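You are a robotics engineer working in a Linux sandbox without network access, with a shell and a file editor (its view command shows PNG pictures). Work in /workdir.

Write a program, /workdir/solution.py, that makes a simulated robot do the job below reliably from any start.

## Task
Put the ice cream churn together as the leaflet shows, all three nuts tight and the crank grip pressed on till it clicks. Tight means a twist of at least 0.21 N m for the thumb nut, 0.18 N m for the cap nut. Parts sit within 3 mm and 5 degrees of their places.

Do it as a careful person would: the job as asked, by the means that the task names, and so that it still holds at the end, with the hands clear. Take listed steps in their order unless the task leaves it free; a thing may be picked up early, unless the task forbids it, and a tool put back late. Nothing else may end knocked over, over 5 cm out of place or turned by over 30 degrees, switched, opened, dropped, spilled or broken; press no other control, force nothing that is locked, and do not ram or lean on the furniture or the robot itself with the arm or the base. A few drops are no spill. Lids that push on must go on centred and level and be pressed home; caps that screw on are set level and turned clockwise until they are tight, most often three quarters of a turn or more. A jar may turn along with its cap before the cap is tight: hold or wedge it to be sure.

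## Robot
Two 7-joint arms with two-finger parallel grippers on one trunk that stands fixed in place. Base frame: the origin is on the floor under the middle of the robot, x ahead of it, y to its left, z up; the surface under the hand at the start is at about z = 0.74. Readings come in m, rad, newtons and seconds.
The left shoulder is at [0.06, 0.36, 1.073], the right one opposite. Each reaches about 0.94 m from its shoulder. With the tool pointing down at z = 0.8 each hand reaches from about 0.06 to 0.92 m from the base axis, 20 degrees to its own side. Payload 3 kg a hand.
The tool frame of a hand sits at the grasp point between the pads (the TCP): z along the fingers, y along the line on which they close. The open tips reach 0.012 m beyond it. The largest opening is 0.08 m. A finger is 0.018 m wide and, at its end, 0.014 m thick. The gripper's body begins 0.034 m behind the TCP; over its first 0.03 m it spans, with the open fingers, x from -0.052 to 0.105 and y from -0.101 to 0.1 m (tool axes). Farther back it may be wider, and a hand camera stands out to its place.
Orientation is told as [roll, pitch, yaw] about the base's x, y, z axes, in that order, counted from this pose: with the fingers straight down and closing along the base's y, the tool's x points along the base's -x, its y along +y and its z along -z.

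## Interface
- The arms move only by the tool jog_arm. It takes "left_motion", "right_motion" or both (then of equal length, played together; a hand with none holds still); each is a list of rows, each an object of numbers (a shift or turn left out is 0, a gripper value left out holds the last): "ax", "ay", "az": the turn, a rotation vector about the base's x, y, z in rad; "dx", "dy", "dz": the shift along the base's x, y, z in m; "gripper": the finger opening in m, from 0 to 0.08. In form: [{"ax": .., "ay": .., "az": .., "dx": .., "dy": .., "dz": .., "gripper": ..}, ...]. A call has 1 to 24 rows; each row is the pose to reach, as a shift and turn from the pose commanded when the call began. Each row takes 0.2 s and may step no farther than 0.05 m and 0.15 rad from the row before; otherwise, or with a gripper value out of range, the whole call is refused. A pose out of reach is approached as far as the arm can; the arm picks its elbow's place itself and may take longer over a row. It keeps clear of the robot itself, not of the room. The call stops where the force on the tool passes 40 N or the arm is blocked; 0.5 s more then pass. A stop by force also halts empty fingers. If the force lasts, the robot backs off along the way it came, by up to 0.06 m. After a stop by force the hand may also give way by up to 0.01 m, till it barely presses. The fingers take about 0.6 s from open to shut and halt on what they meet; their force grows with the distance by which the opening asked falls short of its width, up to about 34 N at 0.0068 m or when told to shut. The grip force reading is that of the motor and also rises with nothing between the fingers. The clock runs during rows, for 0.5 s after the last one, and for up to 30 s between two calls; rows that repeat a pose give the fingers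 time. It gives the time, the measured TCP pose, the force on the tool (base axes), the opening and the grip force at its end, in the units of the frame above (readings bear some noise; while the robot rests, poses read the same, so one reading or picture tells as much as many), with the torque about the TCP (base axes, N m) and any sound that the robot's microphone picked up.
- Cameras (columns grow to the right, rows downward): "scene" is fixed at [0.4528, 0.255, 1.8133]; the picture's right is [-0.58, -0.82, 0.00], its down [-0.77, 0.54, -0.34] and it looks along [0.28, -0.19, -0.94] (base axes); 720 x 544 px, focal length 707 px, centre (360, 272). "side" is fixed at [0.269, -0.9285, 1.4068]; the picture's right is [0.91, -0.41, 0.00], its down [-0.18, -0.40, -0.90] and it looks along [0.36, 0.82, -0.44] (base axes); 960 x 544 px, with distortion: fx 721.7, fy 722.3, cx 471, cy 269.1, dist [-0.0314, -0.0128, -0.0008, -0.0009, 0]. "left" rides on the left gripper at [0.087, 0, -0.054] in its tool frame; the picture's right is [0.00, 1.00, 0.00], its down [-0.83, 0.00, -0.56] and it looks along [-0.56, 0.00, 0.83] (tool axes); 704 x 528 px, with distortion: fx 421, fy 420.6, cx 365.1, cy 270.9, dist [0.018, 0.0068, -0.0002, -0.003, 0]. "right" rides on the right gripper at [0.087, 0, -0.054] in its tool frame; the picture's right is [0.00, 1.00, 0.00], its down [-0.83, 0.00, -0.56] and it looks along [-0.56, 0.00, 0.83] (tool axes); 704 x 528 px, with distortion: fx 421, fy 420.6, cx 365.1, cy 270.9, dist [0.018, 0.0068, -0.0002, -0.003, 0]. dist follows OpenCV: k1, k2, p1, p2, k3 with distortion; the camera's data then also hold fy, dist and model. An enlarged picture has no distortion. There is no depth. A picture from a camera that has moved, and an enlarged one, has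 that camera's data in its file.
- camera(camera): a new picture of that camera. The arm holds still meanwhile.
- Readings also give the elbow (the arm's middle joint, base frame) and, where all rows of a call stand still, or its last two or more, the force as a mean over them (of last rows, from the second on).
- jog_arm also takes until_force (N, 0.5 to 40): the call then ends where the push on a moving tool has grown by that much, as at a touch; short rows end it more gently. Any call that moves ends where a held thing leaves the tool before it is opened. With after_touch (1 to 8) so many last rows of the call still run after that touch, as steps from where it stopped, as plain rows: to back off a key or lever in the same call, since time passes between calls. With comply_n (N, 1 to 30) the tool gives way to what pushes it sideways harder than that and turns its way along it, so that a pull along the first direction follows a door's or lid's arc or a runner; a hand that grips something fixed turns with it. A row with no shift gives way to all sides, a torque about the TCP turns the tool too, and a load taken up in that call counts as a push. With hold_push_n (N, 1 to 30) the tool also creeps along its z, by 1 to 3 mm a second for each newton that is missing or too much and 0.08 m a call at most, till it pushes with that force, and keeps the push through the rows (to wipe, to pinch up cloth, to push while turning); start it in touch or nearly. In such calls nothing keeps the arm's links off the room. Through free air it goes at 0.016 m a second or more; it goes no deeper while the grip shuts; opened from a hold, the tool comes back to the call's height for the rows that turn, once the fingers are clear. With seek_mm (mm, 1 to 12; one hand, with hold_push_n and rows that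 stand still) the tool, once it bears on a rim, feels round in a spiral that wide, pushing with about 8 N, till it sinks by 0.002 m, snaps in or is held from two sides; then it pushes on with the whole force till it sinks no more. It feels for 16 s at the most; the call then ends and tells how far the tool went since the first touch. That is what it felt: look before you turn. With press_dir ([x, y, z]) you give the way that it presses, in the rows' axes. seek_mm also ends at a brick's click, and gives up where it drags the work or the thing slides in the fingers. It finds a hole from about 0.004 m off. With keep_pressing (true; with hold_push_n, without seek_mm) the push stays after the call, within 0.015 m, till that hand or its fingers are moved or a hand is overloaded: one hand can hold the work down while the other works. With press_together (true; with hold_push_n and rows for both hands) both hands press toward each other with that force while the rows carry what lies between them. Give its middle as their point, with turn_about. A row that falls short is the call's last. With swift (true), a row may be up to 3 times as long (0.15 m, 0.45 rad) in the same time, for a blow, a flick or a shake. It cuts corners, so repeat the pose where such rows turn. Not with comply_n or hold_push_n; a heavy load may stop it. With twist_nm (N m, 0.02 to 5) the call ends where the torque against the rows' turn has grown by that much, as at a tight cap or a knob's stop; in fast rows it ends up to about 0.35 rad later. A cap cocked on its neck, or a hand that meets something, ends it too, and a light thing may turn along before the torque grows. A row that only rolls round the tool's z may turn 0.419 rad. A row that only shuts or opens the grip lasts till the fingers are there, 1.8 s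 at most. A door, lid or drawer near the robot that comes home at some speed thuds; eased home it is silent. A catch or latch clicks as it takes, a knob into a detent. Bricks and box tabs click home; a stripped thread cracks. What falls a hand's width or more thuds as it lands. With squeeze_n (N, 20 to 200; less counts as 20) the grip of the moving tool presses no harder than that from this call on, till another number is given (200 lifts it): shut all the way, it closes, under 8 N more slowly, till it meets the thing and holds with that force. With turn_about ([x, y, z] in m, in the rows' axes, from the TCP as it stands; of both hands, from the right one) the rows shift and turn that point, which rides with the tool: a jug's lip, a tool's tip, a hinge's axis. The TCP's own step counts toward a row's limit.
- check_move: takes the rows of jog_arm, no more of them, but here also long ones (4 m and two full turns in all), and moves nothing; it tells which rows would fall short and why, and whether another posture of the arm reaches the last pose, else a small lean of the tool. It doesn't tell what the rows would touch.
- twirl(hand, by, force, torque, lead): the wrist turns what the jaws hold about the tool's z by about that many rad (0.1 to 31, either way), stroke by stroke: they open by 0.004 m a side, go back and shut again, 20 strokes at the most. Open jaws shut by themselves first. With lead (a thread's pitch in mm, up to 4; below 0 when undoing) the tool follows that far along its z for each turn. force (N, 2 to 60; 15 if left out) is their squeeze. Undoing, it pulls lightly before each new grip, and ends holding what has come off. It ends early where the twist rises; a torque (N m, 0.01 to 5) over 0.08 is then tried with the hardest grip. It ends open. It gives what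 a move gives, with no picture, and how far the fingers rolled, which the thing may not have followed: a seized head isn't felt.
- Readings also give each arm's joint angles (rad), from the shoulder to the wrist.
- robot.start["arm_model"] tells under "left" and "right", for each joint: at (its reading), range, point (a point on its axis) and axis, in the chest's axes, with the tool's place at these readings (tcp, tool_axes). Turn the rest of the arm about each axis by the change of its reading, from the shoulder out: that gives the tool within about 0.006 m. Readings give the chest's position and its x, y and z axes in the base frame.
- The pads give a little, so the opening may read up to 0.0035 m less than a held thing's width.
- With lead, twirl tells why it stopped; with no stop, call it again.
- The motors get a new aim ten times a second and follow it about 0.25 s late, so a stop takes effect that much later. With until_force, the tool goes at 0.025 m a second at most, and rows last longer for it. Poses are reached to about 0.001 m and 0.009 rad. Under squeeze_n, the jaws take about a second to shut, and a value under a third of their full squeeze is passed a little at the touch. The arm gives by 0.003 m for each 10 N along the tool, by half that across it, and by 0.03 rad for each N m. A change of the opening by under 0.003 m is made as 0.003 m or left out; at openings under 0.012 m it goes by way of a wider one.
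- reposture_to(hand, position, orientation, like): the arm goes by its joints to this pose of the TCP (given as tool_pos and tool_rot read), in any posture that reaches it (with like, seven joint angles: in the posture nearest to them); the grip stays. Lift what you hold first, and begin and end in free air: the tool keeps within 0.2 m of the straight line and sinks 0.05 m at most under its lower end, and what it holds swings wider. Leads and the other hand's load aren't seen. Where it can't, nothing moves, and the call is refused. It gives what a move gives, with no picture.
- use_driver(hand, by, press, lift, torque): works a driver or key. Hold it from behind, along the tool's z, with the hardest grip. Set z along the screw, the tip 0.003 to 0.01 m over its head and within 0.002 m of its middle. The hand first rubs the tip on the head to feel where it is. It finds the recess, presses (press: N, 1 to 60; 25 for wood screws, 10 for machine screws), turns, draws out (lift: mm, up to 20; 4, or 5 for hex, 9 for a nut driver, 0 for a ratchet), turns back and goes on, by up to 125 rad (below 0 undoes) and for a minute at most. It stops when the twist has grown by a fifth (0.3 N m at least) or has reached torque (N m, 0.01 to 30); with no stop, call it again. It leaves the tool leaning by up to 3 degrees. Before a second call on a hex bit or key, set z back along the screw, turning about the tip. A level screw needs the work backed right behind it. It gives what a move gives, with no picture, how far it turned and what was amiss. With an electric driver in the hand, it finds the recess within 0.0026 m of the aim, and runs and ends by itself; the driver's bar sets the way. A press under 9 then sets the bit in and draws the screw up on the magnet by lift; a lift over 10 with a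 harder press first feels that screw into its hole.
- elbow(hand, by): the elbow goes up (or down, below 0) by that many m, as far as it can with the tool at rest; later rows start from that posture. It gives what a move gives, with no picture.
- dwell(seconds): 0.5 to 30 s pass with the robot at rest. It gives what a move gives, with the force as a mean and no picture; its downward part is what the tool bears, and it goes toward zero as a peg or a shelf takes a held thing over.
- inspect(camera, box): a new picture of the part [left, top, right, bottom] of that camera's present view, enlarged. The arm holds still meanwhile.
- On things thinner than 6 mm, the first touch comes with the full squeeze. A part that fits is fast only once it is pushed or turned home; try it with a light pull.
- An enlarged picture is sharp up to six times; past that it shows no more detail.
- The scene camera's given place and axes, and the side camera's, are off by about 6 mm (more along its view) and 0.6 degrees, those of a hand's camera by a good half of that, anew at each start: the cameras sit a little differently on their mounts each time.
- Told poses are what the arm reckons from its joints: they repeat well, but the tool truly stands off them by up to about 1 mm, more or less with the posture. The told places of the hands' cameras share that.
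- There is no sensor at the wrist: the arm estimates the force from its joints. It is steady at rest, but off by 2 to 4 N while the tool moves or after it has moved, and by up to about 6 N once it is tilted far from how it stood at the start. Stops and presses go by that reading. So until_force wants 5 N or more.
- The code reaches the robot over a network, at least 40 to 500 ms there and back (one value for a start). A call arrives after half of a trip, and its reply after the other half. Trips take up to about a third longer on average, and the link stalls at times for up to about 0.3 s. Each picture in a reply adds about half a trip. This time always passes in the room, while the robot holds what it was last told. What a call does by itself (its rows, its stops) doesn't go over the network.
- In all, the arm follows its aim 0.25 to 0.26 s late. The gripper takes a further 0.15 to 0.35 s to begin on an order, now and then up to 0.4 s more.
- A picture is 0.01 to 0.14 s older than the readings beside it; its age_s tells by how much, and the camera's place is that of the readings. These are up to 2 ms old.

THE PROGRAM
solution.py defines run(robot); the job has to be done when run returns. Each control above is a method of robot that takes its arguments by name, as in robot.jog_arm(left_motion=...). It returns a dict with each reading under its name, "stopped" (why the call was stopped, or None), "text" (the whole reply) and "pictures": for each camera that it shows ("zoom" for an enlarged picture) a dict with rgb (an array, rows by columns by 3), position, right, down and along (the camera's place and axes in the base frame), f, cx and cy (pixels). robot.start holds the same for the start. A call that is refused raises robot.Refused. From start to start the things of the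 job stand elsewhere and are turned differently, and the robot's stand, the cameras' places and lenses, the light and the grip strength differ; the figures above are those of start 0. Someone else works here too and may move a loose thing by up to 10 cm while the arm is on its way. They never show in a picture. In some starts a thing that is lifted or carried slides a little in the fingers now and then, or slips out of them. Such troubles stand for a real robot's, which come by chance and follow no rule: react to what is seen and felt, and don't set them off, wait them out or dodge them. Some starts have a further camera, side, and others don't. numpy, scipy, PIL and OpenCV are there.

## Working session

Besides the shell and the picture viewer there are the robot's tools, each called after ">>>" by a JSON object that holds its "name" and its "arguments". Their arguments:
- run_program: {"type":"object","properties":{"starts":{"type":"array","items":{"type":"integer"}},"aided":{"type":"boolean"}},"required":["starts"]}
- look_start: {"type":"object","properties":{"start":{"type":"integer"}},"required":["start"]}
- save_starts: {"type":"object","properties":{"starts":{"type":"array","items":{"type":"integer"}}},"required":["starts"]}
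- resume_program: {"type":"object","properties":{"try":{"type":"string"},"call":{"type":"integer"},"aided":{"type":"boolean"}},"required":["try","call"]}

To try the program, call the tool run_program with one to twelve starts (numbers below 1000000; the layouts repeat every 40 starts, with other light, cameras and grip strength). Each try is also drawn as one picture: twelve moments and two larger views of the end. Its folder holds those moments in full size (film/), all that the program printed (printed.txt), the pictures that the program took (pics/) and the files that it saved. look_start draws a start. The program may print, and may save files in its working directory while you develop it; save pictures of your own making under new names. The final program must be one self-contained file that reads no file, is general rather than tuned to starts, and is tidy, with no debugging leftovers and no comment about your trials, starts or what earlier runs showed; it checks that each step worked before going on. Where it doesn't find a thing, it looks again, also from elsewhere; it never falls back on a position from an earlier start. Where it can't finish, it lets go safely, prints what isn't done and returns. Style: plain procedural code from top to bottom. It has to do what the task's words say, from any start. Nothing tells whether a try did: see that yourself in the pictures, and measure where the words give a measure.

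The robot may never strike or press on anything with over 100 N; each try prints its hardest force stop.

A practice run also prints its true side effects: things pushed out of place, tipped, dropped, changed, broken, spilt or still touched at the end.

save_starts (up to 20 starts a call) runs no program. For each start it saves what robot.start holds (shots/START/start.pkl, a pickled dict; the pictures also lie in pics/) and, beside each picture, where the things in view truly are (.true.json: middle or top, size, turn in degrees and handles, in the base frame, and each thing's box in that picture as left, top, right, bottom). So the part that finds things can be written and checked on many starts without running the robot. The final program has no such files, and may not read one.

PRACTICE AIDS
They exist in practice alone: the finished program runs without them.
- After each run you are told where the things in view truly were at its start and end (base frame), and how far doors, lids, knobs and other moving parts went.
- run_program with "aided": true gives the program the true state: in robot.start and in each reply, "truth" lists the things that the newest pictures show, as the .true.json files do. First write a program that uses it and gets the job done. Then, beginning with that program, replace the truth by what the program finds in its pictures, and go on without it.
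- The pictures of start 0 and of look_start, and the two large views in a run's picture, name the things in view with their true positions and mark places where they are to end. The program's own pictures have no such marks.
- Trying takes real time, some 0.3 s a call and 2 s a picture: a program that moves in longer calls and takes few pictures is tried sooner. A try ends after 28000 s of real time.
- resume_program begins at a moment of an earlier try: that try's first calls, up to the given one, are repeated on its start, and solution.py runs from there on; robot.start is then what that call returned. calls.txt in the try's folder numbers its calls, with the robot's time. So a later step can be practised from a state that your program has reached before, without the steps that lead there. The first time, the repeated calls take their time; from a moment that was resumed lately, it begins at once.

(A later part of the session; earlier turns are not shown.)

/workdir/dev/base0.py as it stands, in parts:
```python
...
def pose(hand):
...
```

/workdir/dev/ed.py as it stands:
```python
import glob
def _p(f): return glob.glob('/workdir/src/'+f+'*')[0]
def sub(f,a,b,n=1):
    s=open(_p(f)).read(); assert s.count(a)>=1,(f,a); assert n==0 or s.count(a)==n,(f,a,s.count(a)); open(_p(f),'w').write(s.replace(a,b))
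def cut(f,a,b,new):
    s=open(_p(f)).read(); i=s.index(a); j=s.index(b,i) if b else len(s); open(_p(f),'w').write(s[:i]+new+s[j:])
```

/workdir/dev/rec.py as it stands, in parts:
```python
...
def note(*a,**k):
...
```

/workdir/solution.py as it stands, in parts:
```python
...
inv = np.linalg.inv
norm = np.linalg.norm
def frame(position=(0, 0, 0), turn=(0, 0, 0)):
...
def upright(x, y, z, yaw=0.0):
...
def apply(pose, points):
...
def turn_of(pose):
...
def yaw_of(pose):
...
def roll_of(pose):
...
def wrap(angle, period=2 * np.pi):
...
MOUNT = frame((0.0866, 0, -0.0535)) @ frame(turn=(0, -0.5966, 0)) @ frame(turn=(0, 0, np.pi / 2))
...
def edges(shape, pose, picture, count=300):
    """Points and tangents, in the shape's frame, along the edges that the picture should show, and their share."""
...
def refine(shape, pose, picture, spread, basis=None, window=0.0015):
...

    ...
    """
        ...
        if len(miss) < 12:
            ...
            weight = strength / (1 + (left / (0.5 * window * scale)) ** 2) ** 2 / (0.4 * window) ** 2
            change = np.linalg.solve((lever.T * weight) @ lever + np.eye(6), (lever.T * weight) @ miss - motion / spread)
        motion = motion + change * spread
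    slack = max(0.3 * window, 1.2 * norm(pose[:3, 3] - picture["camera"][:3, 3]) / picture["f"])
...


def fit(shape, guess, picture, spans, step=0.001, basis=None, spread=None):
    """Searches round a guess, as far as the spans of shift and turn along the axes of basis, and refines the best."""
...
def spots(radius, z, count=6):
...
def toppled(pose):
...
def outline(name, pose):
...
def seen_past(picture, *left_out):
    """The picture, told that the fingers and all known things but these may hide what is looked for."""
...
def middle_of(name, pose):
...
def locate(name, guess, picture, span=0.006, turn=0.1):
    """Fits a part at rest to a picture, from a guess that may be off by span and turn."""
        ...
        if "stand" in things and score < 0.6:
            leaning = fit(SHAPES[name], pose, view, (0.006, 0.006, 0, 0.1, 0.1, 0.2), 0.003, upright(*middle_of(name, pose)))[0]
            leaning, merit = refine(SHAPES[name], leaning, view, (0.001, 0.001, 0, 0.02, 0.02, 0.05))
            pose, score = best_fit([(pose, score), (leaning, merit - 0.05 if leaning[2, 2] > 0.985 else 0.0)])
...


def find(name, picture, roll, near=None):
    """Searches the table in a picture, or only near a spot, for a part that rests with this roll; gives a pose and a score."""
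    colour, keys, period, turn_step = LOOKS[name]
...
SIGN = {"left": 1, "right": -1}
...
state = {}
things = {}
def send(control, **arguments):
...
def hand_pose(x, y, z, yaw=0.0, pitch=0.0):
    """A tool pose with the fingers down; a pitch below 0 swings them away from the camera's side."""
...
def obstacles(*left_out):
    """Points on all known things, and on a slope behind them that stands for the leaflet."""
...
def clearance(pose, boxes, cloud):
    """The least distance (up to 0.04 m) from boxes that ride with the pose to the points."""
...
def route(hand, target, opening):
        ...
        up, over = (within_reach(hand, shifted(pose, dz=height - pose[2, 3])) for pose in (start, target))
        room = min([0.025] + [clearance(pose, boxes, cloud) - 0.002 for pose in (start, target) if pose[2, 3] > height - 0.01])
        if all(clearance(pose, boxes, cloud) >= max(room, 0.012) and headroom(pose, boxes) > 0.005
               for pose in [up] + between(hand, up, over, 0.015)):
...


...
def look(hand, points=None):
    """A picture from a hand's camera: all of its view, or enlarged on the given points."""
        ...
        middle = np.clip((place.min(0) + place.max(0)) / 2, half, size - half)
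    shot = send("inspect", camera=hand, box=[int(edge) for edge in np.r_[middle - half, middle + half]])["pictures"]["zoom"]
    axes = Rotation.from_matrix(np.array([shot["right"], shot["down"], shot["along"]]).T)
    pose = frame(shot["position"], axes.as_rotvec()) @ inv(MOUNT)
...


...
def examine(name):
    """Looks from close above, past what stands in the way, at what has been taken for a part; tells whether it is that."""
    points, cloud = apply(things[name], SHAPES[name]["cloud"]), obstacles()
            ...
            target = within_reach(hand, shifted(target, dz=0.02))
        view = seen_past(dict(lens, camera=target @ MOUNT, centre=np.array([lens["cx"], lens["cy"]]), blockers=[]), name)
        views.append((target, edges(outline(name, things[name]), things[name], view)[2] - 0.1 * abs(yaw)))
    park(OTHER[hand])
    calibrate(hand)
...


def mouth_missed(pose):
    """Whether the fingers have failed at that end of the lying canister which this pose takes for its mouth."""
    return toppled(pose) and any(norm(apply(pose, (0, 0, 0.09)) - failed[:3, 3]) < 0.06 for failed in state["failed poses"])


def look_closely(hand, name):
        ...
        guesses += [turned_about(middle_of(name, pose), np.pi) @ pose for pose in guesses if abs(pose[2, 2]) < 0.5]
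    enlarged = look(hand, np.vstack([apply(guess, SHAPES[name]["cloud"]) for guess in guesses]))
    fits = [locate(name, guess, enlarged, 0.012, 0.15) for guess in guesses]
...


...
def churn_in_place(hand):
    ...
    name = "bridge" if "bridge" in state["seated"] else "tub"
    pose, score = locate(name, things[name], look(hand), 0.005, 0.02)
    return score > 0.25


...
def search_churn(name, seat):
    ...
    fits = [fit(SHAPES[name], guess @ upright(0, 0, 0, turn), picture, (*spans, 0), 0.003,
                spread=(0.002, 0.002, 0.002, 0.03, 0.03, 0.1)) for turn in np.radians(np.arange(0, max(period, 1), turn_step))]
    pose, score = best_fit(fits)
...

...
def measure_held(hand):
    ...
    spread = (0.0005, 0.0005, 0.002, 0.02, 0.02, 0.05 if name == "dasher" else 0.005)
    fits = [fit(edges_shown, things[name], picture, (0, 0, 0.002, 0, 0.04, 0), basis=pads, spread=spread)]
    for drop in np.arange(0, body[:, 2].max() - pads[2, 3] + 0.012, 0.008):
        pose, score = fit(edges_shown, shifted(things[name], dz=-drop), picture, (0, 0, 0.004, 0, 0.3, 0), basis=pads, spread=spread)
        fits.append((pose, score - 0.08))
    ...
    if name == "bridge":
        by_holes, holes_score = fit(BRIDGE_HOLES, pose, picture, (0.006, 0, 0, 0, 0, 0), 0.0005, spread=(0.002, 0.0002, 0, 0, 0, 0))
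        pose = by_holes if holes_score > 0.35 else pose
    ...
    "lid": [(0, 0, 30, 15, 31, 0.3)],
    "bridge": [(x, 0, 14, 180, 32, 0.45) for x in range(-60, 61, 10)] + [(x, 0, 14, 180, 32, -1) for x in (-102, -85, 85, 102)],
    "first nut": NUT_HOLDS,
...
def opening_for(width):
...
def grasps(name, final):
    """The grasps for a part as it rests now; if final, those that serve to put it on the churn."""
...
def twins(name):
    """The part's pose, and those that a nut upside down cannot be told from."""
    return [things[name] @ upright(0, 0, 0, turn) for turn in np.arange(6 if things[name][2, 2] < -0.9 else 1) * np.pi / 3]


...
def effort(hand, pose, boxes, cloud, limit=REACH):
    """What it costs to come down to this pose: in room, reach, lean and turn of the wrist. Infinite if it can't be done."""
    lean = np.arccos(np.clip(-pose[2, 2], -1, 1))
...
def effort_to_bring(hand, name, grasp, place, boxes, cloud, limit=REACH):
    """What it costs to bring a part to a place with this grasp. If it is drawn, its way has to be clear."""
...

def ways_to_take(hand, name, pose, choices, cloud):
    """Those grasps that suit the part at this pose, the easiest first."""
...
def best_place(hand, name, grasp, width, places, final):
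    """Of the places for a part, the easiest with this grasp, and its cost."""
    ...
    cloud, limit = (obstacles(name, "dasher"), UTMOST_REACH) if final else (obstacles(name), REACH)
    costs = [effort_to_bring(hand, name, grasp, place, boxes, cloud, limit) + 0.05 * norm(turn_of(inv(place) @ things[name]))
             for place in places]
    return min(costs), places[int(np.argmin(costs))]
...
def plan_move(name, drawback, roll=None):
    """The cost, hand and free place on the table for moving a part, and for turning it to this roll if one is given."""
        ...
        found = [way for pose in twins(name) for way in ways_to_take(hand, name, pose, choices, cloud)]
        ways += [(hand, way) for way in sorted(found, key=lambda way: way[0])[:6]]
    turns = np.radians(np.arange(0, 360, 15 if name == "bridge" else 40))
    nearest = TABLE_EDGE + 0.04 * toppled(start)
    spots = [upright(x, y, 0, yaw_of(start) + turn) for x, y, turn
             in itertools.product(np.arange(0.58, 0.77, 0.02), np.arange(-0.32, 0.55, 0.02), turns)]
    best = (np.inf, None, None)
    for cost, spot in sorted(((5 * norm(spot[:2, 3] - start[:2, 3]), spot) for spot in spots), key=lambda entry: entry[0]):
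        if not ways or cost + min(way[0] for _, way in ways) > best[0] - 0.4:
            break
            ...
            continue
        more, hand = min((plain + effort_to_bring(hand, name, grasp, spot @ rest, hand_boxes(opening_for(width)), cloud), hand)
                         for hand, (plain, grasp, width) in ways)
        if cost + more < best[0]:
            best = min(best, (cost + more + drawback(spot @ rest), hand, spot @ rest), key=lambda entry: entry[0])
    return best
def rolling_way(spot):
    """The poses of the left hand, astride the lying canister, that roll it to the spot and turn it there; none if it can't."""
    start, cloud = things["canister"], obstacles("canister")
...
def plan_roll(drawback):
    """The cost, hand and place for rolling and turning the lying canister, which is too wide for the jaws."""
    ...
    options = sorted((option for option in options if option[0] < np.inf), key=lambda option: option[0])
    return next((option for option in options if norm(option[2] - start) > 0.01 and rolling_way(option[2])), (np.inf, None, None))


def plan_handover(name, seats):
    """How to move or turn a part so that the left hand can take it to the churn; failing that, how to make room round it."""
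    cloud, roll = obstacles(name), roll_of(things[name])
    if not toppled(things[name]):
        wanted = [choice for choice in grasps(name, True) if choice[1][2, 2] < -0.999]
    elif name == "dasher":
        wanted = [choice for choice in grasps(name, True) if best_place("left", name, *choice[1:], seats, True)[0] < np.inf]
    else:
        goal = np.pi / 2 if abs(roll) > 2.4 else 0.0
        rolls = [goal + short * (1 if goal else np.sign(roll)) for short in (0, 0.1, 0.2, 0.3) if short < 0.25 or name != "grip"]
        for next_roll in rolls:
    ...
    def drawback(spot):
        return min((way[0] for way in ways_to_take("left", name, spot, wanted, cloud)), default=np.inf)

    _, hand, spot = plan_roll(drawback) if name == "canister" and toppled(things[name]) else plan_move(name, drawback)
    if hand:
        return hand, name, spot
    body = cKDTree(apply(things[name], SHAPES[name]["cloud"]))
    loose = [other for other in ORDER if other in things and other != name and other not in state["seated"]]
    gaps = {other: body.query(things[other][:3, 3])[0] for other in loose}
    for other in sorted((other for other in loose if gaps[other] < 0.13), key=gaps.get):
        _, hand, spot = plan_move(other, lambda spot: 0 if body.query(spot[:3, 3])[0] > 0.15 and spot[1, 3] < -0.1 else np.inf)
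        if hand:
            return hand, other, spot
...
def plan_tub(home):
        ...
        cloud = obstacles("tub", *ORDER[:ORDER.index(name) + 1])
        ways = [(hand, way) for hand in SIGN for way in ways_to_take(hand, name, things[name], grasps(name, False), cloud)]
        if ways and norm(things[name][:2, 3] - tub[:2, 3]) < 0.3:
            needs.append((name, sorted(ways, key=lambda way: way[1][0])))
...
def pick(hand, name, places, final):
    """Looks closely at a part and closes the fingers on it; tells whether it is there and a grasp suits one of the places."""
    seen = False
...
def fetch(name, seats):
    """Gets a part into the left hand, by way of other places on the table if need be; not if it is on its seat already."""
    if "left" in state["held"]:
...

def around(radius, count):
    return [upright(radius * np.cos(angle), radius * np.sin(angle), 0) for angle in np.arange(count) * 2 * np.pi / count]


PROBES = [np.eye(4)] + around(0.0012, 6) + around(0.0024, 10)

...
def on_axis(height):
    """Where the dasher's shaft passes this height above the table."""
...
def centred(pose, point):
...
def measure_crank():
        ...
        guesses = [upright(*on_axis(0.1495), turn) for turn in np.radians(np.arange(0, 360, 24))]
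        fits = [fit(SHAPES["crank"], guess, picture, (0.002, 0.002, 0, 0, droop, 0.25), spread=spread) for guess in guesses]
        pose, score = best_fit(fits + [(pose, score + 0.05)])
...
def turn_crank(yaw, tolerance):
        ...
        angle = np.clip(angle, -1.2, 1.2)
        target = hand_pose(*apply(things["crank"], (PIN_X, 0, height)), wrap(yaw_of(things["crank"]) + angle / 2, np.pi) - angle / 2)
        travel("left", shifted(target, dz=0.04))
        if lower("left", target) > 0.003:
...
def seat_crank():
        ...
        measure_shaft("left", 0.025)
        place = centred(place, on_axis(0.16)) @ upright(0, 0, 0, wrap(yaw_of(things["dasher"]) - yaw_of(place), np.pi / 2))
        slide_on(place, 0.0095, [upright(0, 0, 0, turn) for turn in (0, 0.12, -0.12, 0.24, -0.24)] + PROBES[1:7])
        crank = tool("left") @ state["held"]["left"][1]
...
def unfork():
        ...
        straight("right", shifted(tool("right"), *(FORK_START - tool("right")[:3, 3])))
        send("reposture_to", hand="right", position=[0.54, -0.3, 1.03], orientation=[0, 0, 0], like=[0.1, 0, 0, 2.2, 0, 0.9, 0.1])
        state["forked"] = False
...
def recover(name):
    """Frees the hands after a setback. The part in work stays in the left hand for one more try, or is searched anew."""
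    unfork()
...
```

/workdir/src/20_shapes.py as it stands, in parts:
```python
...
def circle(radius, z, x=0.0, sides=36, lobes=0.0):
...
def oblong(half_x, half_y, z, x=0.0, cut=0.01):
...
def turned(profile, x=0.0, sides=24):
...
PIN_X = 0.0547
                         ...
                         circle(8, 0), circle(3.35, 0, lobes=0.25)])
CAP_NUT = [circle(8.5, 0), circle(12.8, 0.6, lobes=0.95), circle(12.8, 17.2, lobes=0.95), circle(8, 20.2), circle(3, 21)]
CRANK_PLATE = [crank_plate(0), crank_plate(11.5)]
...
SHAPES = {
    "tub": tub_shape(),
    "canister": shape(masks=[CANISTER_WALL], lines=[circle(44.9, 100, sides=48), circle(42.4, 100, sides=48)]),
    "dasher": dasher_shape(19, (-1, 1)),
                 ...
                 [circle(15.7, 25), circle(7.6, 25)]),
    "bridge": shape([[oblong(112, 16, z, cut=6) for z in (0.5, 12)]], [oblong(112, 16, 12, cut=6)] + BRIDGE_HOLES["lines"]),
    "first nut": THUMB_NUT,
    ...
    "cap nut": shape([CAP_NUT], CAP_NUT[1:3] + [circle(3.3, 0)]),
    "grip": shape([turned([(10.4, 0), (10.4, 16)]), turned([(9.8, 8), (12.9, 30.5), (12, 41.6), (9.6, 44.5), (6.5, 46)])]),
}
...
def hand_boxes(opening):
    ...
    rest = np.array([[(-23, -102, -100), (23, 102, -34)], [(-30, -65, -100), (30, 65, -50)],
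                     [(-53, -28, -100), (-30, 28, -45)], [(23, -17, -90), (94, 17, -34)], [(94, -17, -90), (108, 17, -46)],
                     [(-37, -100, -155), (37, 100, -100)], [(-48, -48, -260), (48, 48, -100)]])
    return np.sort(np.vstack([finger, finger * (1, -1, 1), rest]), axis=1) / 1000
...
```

```bash
cd /workdir; cp solution.py /tmp/before.py; cd dev; python3 - <<'E'
from ed import *
import re
def br(f,a,b,indent):
    "break the line between a and b"
    sub(f,a+' '+b,a+'\n'+' '*indent+b)
br('20','circle(12.8, 17.2, lobes=0.95),','circle(8, 20.2)',11)
br('20','for z in (0.5, 12)]],','[oblong(112, 16, 12, cut=6)]',20)
br('20','turned([(10.4, 0), (10.4, 16)]),','turned([(9.8, 8)',19)
sub('20',''' [(94, -17, -90), (108, 17, -46)],
                     [(-37, -100, -155), (37, 100, -100)], [(-48''','''
                     [(94, -17, -90), (108, 17, -46)], [(-37, -100, -155), (37, 100, -100)],
                     [(-48''')
sub('30','''            change = np.linalg.solve((lever.T * weight) @ lever + np.eye(6), (lever.T * weight) @ miss - motion / spread)
''','''            weighted = lever.T * weight
            change = np.linalg.solve(weighted @ lever + np.eye(6), weighted @ miss - motion / spread)
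''')
sub('35','''            leaning = fit(SHAPES[name], pose, view, (0.006, 0.006, 0, 0.1, 0.1, 0.2), 0.003, upright(*middle_of(name, pose)))[0]
''','''            basis = upright(*middle_of(name, pose))
            leaning = fit(SHAPES[name], pose, view, (0.006, 0.006, 0, 0.1, 0.1, 0.2), 0.003, basis)[0]
''')
sub('35','Searches the table in a picture, or only near a spot, for a part that rests with this roll; gives a pose and a score.','Searches the table, or only near a spot, for a part that rests with this roll; gives a pose and a score.')
sub('40','''        room = min([0.025] + [clearance(pose, boxes, cloud) - 0.002 for pose in (start, target) if pose[2, 3] > height - 0.01])
''','''        level_ends = [pose for pose in (start, target) if pose[2, 3] > height - 0.01]
        room = min([0.025] + [clearance(pose, boxes, cloud) - 0.002 for pose in level_ends])
''')
sub('50','''    shot = send("inspect", camera=hand, box=[int(edge) for edge in np.r_[middle - half, middle + half]])["pictures"]["zoom"]
''','''    box = [int(edge) for edge in np.r_[middle - half, middle + half]]
    shot = send("inspect", camera=hand, box=box)["pictures"]["zoom"]
''')
sub('50','Looks from close above, past what stands in the way, at what has been taken for a part; tells whether it is that.','Looks from close above, past what is in the way, at a supposed part; tells whether it is that part.')
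sub('50','''        view = seen_past(dict(lens, camera=target @ MOUNT, centre=np.array([lens["cx"], lens["cy"]]), blockers=[]), name)
        views.append((target, edges(outline(name, things[name]), things[name], view)[2] - 0.1 * abs(yaw)))
''','''        view = dict(lens, camera=target @ MOUNT, centre=np.array([lens["cx"], lens["cy"]]), blockers=[])
        share = edges(outline(name, things[name]), things[name], seen_past(view, name))[2]
        views.append((target, share - 0.1 * abs(yaw)))
''')
sub('50','''    return toppled(pose) and any(norm(apply(pose, (0, 0, 0.09)) - failed[:3, 3]) < 0.06 for failed in state["failed poses"])
''','''    mouth = apply(pose, (0, 0, 0.09))
    return toppled(pose) and any(norm(mouth - failed[:3, 3]) < 0.06 for failed in state["failed poses"])
''')
br('50','spread=(0.002, 0.002, 0.002, 0.03, 0.03, 0.1))','for turn in',12)
br('50','picture, (0, 0, 0.004, 0, 0.3, 0),','basis=pads',26)
br('50','(0.006, 0, 0, 0, 0, 0), 0.0005,','spread=',36)
sub('60','''    "bridge": [(x, 0, 14, 180, 32, 0.45) for x in range(-60, 61, 10)] + [(x, 0, 14, 180, 32, -1) for x in (-102, -85, 85, 102)],''',
 '''    "bridge": [(x, 0, 14, 180, 32, 0.45 if abs(x) < 80 else -1) for x in (-102, -85, *range(-60, 61, 10), 85, 102)],''')
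sub('60','''    return [things[name] @ upright(0, 0, 0, turn) for turn in np.arange(6 if things[name][2, 2] < -0.9 else 1) * np.pi / 3]
''','''    count = 6 if things[name][2, 2] < -0.9 else 1
    return [things[name] @ upright(0, 0, 0, turn) for turn in np.arange(count) * np.pi / 3]
''')
sub('60',"What it costs to come down to this pose: in room, reach, lean and turn of the wrist. Infinite if it can't be done.","What it costs to come down to this pose: in room, reach, lean and turn of the wrist. Infinite if impossible.")
sub('60','''    costs = [effort_to_bring(hand, name, grasp, place, boxes, cloud, limit) + 0.05 * norm(turn_of(inv(place) @ things[name]))
             for place in places]''','''    costs = [effort_to_bring(hand, name, grasp, place, boxes, cloud, limit)
             + 0.05 * norm(turn_of(inv(place) @ things[name])) for place in places]''')
sub('60','''    spots = [upright(x, y, 0, yaw_of(start) + turn) for x, y, turn
             in itertools.product(np.arange(0.58, 0.77, 0.02), np.arange(-0.32, 0.55, 0.02), turns)]
    best = (np.inf, None, None)
    for cost, spot in sorted(((5 * norm(spot[:2, 3] - start[:2, 3]), spot) for spot in spots), key=lambda entry: entry[0]):
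''','''    grid = [upright(x, y, 0, yaw_of(start) + turn) for x, y, turn
            in itertools.product(np.arange(0.58, 0.77, 0.02), np.arange(-0.32, 0.55, 0.02), turns)]
    best = (np.inf, None, None)
    for spot in sorted(grid, key=lambda spot: norm(spot[:2, 3] - start[:2, 3])):
        cost, place = 5 * norm(spot[:2, 3] - start[:2, 3]), spot @ rest
''')
sub('60','''grasp, spot @ rest, hand_boxes(opening_for(width)), cloud), hand)''','''grasp, place, hand_boxes(opening_for(width)), cloud), hand)''')
sub('60','''drawback(spot @ rest), hand, spot @ rest)''','''drawback(place), hand, place)''')
sub('60',"The poses of the left hand, astride the lying canister, that roll it to the spot and turn it there; none if it can't.","The poses of the left hand, astride the lying canister, that roll it to the spot and turn it there, if any.")
sub('60','''    return next((option for option in options if norm(option[2] - start) > 0.01 and rolling_way(option[2])), (np.inf, None, None))
''','''    feasible = (option for option in options if norm(option[2] - start) > 0.01 and rolling_way(option[2]))
    return next(feasible, (np.inf, None, None))
''')
sub('60',"How to move or turn a part so that the left hand can take it to the churn; failing that, how to make room round it.","How to move or turn a part so that the left hand can take it to the churn, or else how to make room round it.")
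br('60','wanted = [choice for choice in grasps(name, True)','if best_place(',18)
br('60','for short in (0, 0.1, 0.2, 0.3)','if short',17)
sub('60','''        _, hand, spot = plan_move(other, lambda spot: 0 if body.query(spot[:3, 3])[0] > 0.15 and spot[1, 3] < -0.1 else np.inf)
''','''        _, hand, spot = plan_move(other, in_the_way)
''')
sub('60','''    _, hand, spot = plan_roll(drawback) if''','''    def in_the_way(spot):
        return 0 if body.query(spot[:3, 3])[0] > 0.15 and spot[1, 3] < -0.1 else np.inf

    _, hand, spot = plan_roll(drawback) if''')
sub('60','''    body = cKDTree(apply(things[name], SHAPES[name]["cloud"]))
    loose''','''    loose''')
sub('60','''    cloud, roll = obstacles(name), roll_of(things[name])
''','''    cloud, roll = obstacles(name), roll_of(things[name])
    body = cKDTree(apply(things[name], SHAPES[name]["cloud"]))
''')
sub('60','''        ways = [(hand, way) for hand in SIGN for way in ways_to_take(hand, name, things[name], grasps(name, False), cloud)]
''','''        ways = [(hand, way) for hand in SIGN for way in ways_to_take(hand, things[name], grasps(name, False), cloud)]
''')
sub('60','def ways_to_take(hand, name, pose,','def ways_to_take(hand, pose,')
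sub('60','ways_to_take(hand, name, pose,','ways_to_take(hand, pose,',2)
sub('60','ways_to_take("left", name, spot,','ways_to_take("left", spot,')
sub('70',"Looks closely at a part and closes the fingers on it; tells whether it is there and a grasp suits one of the places.","Looks closely at a part and grips it; tells whether it is there and a grasp suits one of the places.")
sub('70',"Gets a part into the left hand, by way of other places on the table if need be; not if it is on its seat already.","Gets a part into the left hand, if need be by way of other places on the table, unless it is on its seat.")
sub('70','''def around(radius, count):
    return [upright(radius * np.cos(angle), radius * np.sin(angle), 0) for angle in np.arange(count) * 2 * np.pi / count]


PROBES = [np.eye(4)] + around(0.0012, 6) + around(0.0024, 10)''','''PROBES = [np.eye(4)] + [frame(point) for point in np.vstack([spots(1.2, 0, 6), spots(2.4, 0, 10)])]''')
br('80','(0.002, 0.002, 0, 0, droop, 0.25), spread=spread)','for guess',16)
sub('80','''        target = hand_pose(*apply(things["crank"], (PIN_X, 0, height)), wrap(yaw_of(things["crank"]) + angle / 2, np.pi) - angle / 2)
''','''        hand_yaw = wrap(yaw_of(things["crank"]) + angle / 2, np.pi) - angle / 2
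        target = hand_pose(*apply(things["crank"], (PIN_X, 0, height)), hand_yaw)
''')
sub('80','''        place = centred(place, on_axis(0.16)) @ upright(0, 0, 0, wrap(yaw_of(things["dasher"]) - yaw_of(place), np.pi / 2))
''','''        onto_square = wrap(yaw_of(things["dasher"]) - yaw_of(place), np.pi / 2)
        place = centred(place, on_axis(0.16)) @ upright(0, 0, 0, onto_square)
''')
br('80','orientation=[0, 0, 0],','like=[0.1',13)
sub('90',"Frees the hands after a setback. The part in work stays in the left hand for one more try, or is searched anew.","Frees the hands after a setback. The part in work stays in the left hand for one more try, or is sought anew.")
sub('50','''    pose, score = locate(name, things[name], look(hand), 0.005, 0.02)
    note("track", name, score, pose, off=pose[:3, 3] - things[name][:3, 3])  #D
    return score > 0.25''','''    return locate(name, things[name], look(hand), 0.005, 0.02)[1] > 0.25''')
# the builder of shapes no longer shares its name with the parameter
s=open('/workdir/src/20_shapes.py').read(); s=re.sub(r'(?<![\w"])shape\(','model(',s); open('/workdir/src/20_shapes.py','w').write(s)
E
cd ..; dev/mk final; awk 'length>120{print FNR": "$0}' solution.py; grep -n -A1 'model(' solution.py | head -70; sed -i 's/ways_to_take(hand,.dasher.,/ways_to_take(hand,/; s/ways_to_take(.left.,.dasher.,/ways_to_take("left",/' dev/t_dash.py
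```

```text
1861 solution.py
1121:         more, hand = min((plain + effort_to_bring(hand, name, grasp, place, hand_boxes(opening_for(width)), cloud), hand)
103:def model(bodies=(), lines=(), masks=()):
104-    """bodies are convex stacks of rings that show their outline, masks only hide, lines are further edges."""
--
128:    return model(bodies, [circle(86, 96.8, sides=48), circle(76, 96.8, sides=48)])
129-
--
137:    return model(bodies, [circle(7, 132), oblong(4.3, 4.3, 141)], [turned([(5, 0), (5, foot)], sides=12)])
138-
--
140:THUMB_NUT = model(masks=[[circle(12.5, z, lobes=0.95) for z in (4.3, 15)], turned([(8, 0), (8, 4.3)])],
141-                  lines=[circle(13.1, 14.7, lobes=0.95), circle(13.1, 4.3, lobes=0.95), circle(3.35, 15, lobes=0.25),
--
148:BRIDGE_HOLES = model(lines=[circle(8.2, 12), circle(3.75, 12, -96), circle(3.75, 12, 96)])
149-SHAPES = {
--
151:    "canister": model(masks=[CANISTER_WALL], lines=[circle(44.9, 100, sides=48), circle(42.4, 100, sides=48)]),
152-    "dasher": dasher_shape(19, (-1, 1)),
153:    "stand": model([turned([(40, 0), (40, 21), (8, 21)], sides=36)], [circle(40, 21)]),
154:    "lid": model([turned([(47, 6.6), (47, 10.1)], sides=48), turned([(15.7, 10.1), (15.7, 25)])],
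155-                 [circle(15.7, 25), circle(7.6, 25)]),
156:    "bridge": model([[oblong(112, 16, z, cut=6) for z in (0.5, 12)]],
157-                    [oblong(112, 16, 12, cut=6)] + BRIDGE_HOLES["lines"]),
--
160:    "crank": model([CRANK_PLATE, CRANK_PIN], [crank_plate(11.5), oblong(4.75, 4.75, 11.5), oblong(4.75, 4.75, 0)]),
161:    "cap nut": model([CAP_NUT], CAP_NUT[1:3] + [circle(3.3, 0)]),
162:    "grip": model([turned([(10.4, 0), (10.4, 16)]),
163-                   turned([(9.8, 8), (12.9, 30.5), (12, 41.6), (9.6, 44.5), (6.5, 46)])]),
--
165:FULL_CANISTER = model([CANISTER_WALL], SHAPES["canister"]["lines"] + CANISTER_WALL[:1])
166-COLLAR = dict(THUMB_NUT, lines=[circle(8, 0)])
--
168:TELLTALES = {"canister": model(masks=[CANISTER_WALL], lines=[circle(42.4, 100, sides=48)]), "first nut": COLLAR,
169:             "second nut": COLLAR, "crank": model([CRANK_PIN], masks=[CRANK_PLATE]),
170:             "cap nut": model(masks=[CAP_NUT], lines=[circle(3.3, 0)])}
171-SHAFT = dasher_shape(110)
172:STUD = model([turned([(3, 148), (3, 160), (2, 162)], sides=12)], [circle(2, 162)])
173-
--
178:OPEN_PADS = model(lines=[edge * (1, side, 1) for edge in PAD_EDGES for side in (-1, 1)])
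179-
```

```bash
cd /workdir/dev; python3 - <<'E'
from ed import *
sub('60','''        more, hand = min((plain + effort_to_bring(hand, name, grasp, place, hand_boxes(opening_for(width)), cloud), hand)
                         for hand, (plain, grasp, width) in ways)
''','''        more, hand = min((plain + effort_to_bring(hand, name, grasp, place, boxes, cloud), hand)
                         for hand, plain, grasp, boxes in ways)
''')
sub('60','''        ways += [(hand, way) for way in sorted(found, key=lambda way: way[0])[:6]]
''','''        easiest = sorted(found, key=lambda way: way[0])[:6]
        ways += [(hand, plain, grasp, hand_boxes(opening_for(width))) for plain, grasp, width in easiest]
''')
sub('60','''        if not ways or cost + min(way[0] for _, way in ways) > best[0] - 0.4:''','''        if not ways or cost + min(way[1] for way in ways) > best[0] - 0.4:''')
E
cd ..; dev/mk final; python3 - <<'E'
import builtins,dis,types
s=open('/workdir/solution.py').read(); G={}; exec(compile(s,'s','exec'),G)
def walk(c):
    for i in dis.get_instructions(c):
        if i.opname=='LOAD_GLOBAL' and i.argval not in G and not hasattr(builtins,i.argval): print('undefined',c.co_name,i.argval)
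    for k in c.co_consts:
        if isinstance(k,types.CodeType): walk(k)
walk(compile(s,'s','exec'))
import ast,inspect
for n in ast.walk(ast.parse(s)):
    if isinstance(n,ast.Call) and isinstance(n.func,ast.Name) and isinstance(G.get(n.func.id),types.FunctionType) and not any(isinstance(a,ast.Starred) for a in n.args) and all(k.arg for k in n.keywords):
        try: inspect.signature(G[n.func.id]).bind(*n.args,**{k.arg:0 for k in n.keywords})
        except TypeError as e: print(n.lineno,n.func.id,e)
O={}; exec(open('/tmp/before.py').read(),O)
import numpy as np
print(np.abs(np.array(O['PROBES'])-np.array(G['PROBES'])).max(), np.abs(O['hand_boxes'](.03)-G['hand_boxes'](.03)).max())
E
cd dev; (timeout 500 python3 test_plan.py 0 1 2 3 4 5 6 7 8 9 10 11 > /tmp/a.txt &) ; timeout 500 python3 test_plan.py 12 13 14 15 16 17 18 19 20 21 22 23 > /tmp/b.txt; sleep 15; cat /tmp/a.txt /tmp/b.txt | grep -c .; cat /tmp/a.txt /tmp/b.txt | grep 'NONE\|FAIL\|NOPLAN\|x-10[0-9]\|x10[0-9]\|x-85\|x85'; cat /tmp/a.txt /tmp/b.txt | cut -d'|' -f1,5 | tr '\n' ';'
```

```text
1862 solution.py
2.168404344971009e-19 0.0
24
0 28s tub -10,10 3s 0.8 | bridge R1.8(l0.15 x10)>620,-219 1.3(l0.00 x40) ;1 17s tub 0,0 2s  | bridge 0.7(l0.00 x-20) ;2 17s tub 0,0 2s  | bridge 1.5(l0.00 x-60) ;3 16s tub 0,0 3s  | bridge 2.2(l0.15 x-60) ;4 18s tub 0,60 9s 2.1(l0.15) | bridge 3.1(l0.15 x-60) ;5 15s tub -10,0 2s 0.6 | bridge 0.6 ;6 19s tub 0,0 4s  | bridge 3.0(l0.15 x-50) ;7 14s tub 0,0 2s  | bridge 0.6(l0.00 x-40) ;8 12s tub 0,0 2s  | bridge 0.4(l0.00 x-30) ;9 15s tub -10,40 3s 1.9(l0.30) | bridge 1.2(l0.15 x-10) ;10 18s tub 0,0 3s  | bridge 1.6(l0.00 x-60) ;11 17s tub -20,20 3s 1.0 | bridge 0.6(l0.00 x-40) ;12 15s tub 0,0 3s  | bridge -0.0(l0.00 x-10) ;13 19s tub 30,30 8s 1.7(l0.15) | bridge 1.9(l0.00 x-60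) ;14 17s tub 30,20 7s 1.7(l0.30) | bridge 1.2(l0.00 x-40) ;15 17s tub 20,20 6s 0.8 | bridge 1.2(l0.00 x-40) ;16 16s tub -10,0 2s 0.6 | bridge 1.2(l0.00 x-50) ;17 17s tub 0,0 3s  | bridge 1.9(l0.15 x-50) ;18 16s tub 0,0 3s  | bridge 1.3(l0.00 x-60) ;19 12s tub 0,0 3s  | bridge 0.9(l0.00 x-40) ;20 24s tub -40,10 5s 0.6 | bridge R2.1(l0.15 x20)>720,-59 0.8 ;21 13s tub -20,20 2s 1.1 | bridge 1.1(l0.00 x-40) ;22 20s tub 10,40 8s 1.0 | bridge 0.5(l0.00 x-40) ;23 13s tub -10,0 3s 0.6 | bridge 0.5(l0.00 x-10) ;
```

```bash
cd /workdir; rm -rf /tmp/src_v6; cp -r src /tmp/src_v6; cp solution.py /tmp/solution_v6.py; grep -c 'note(\|#D\|truth' solution.py
```

```text
0
```

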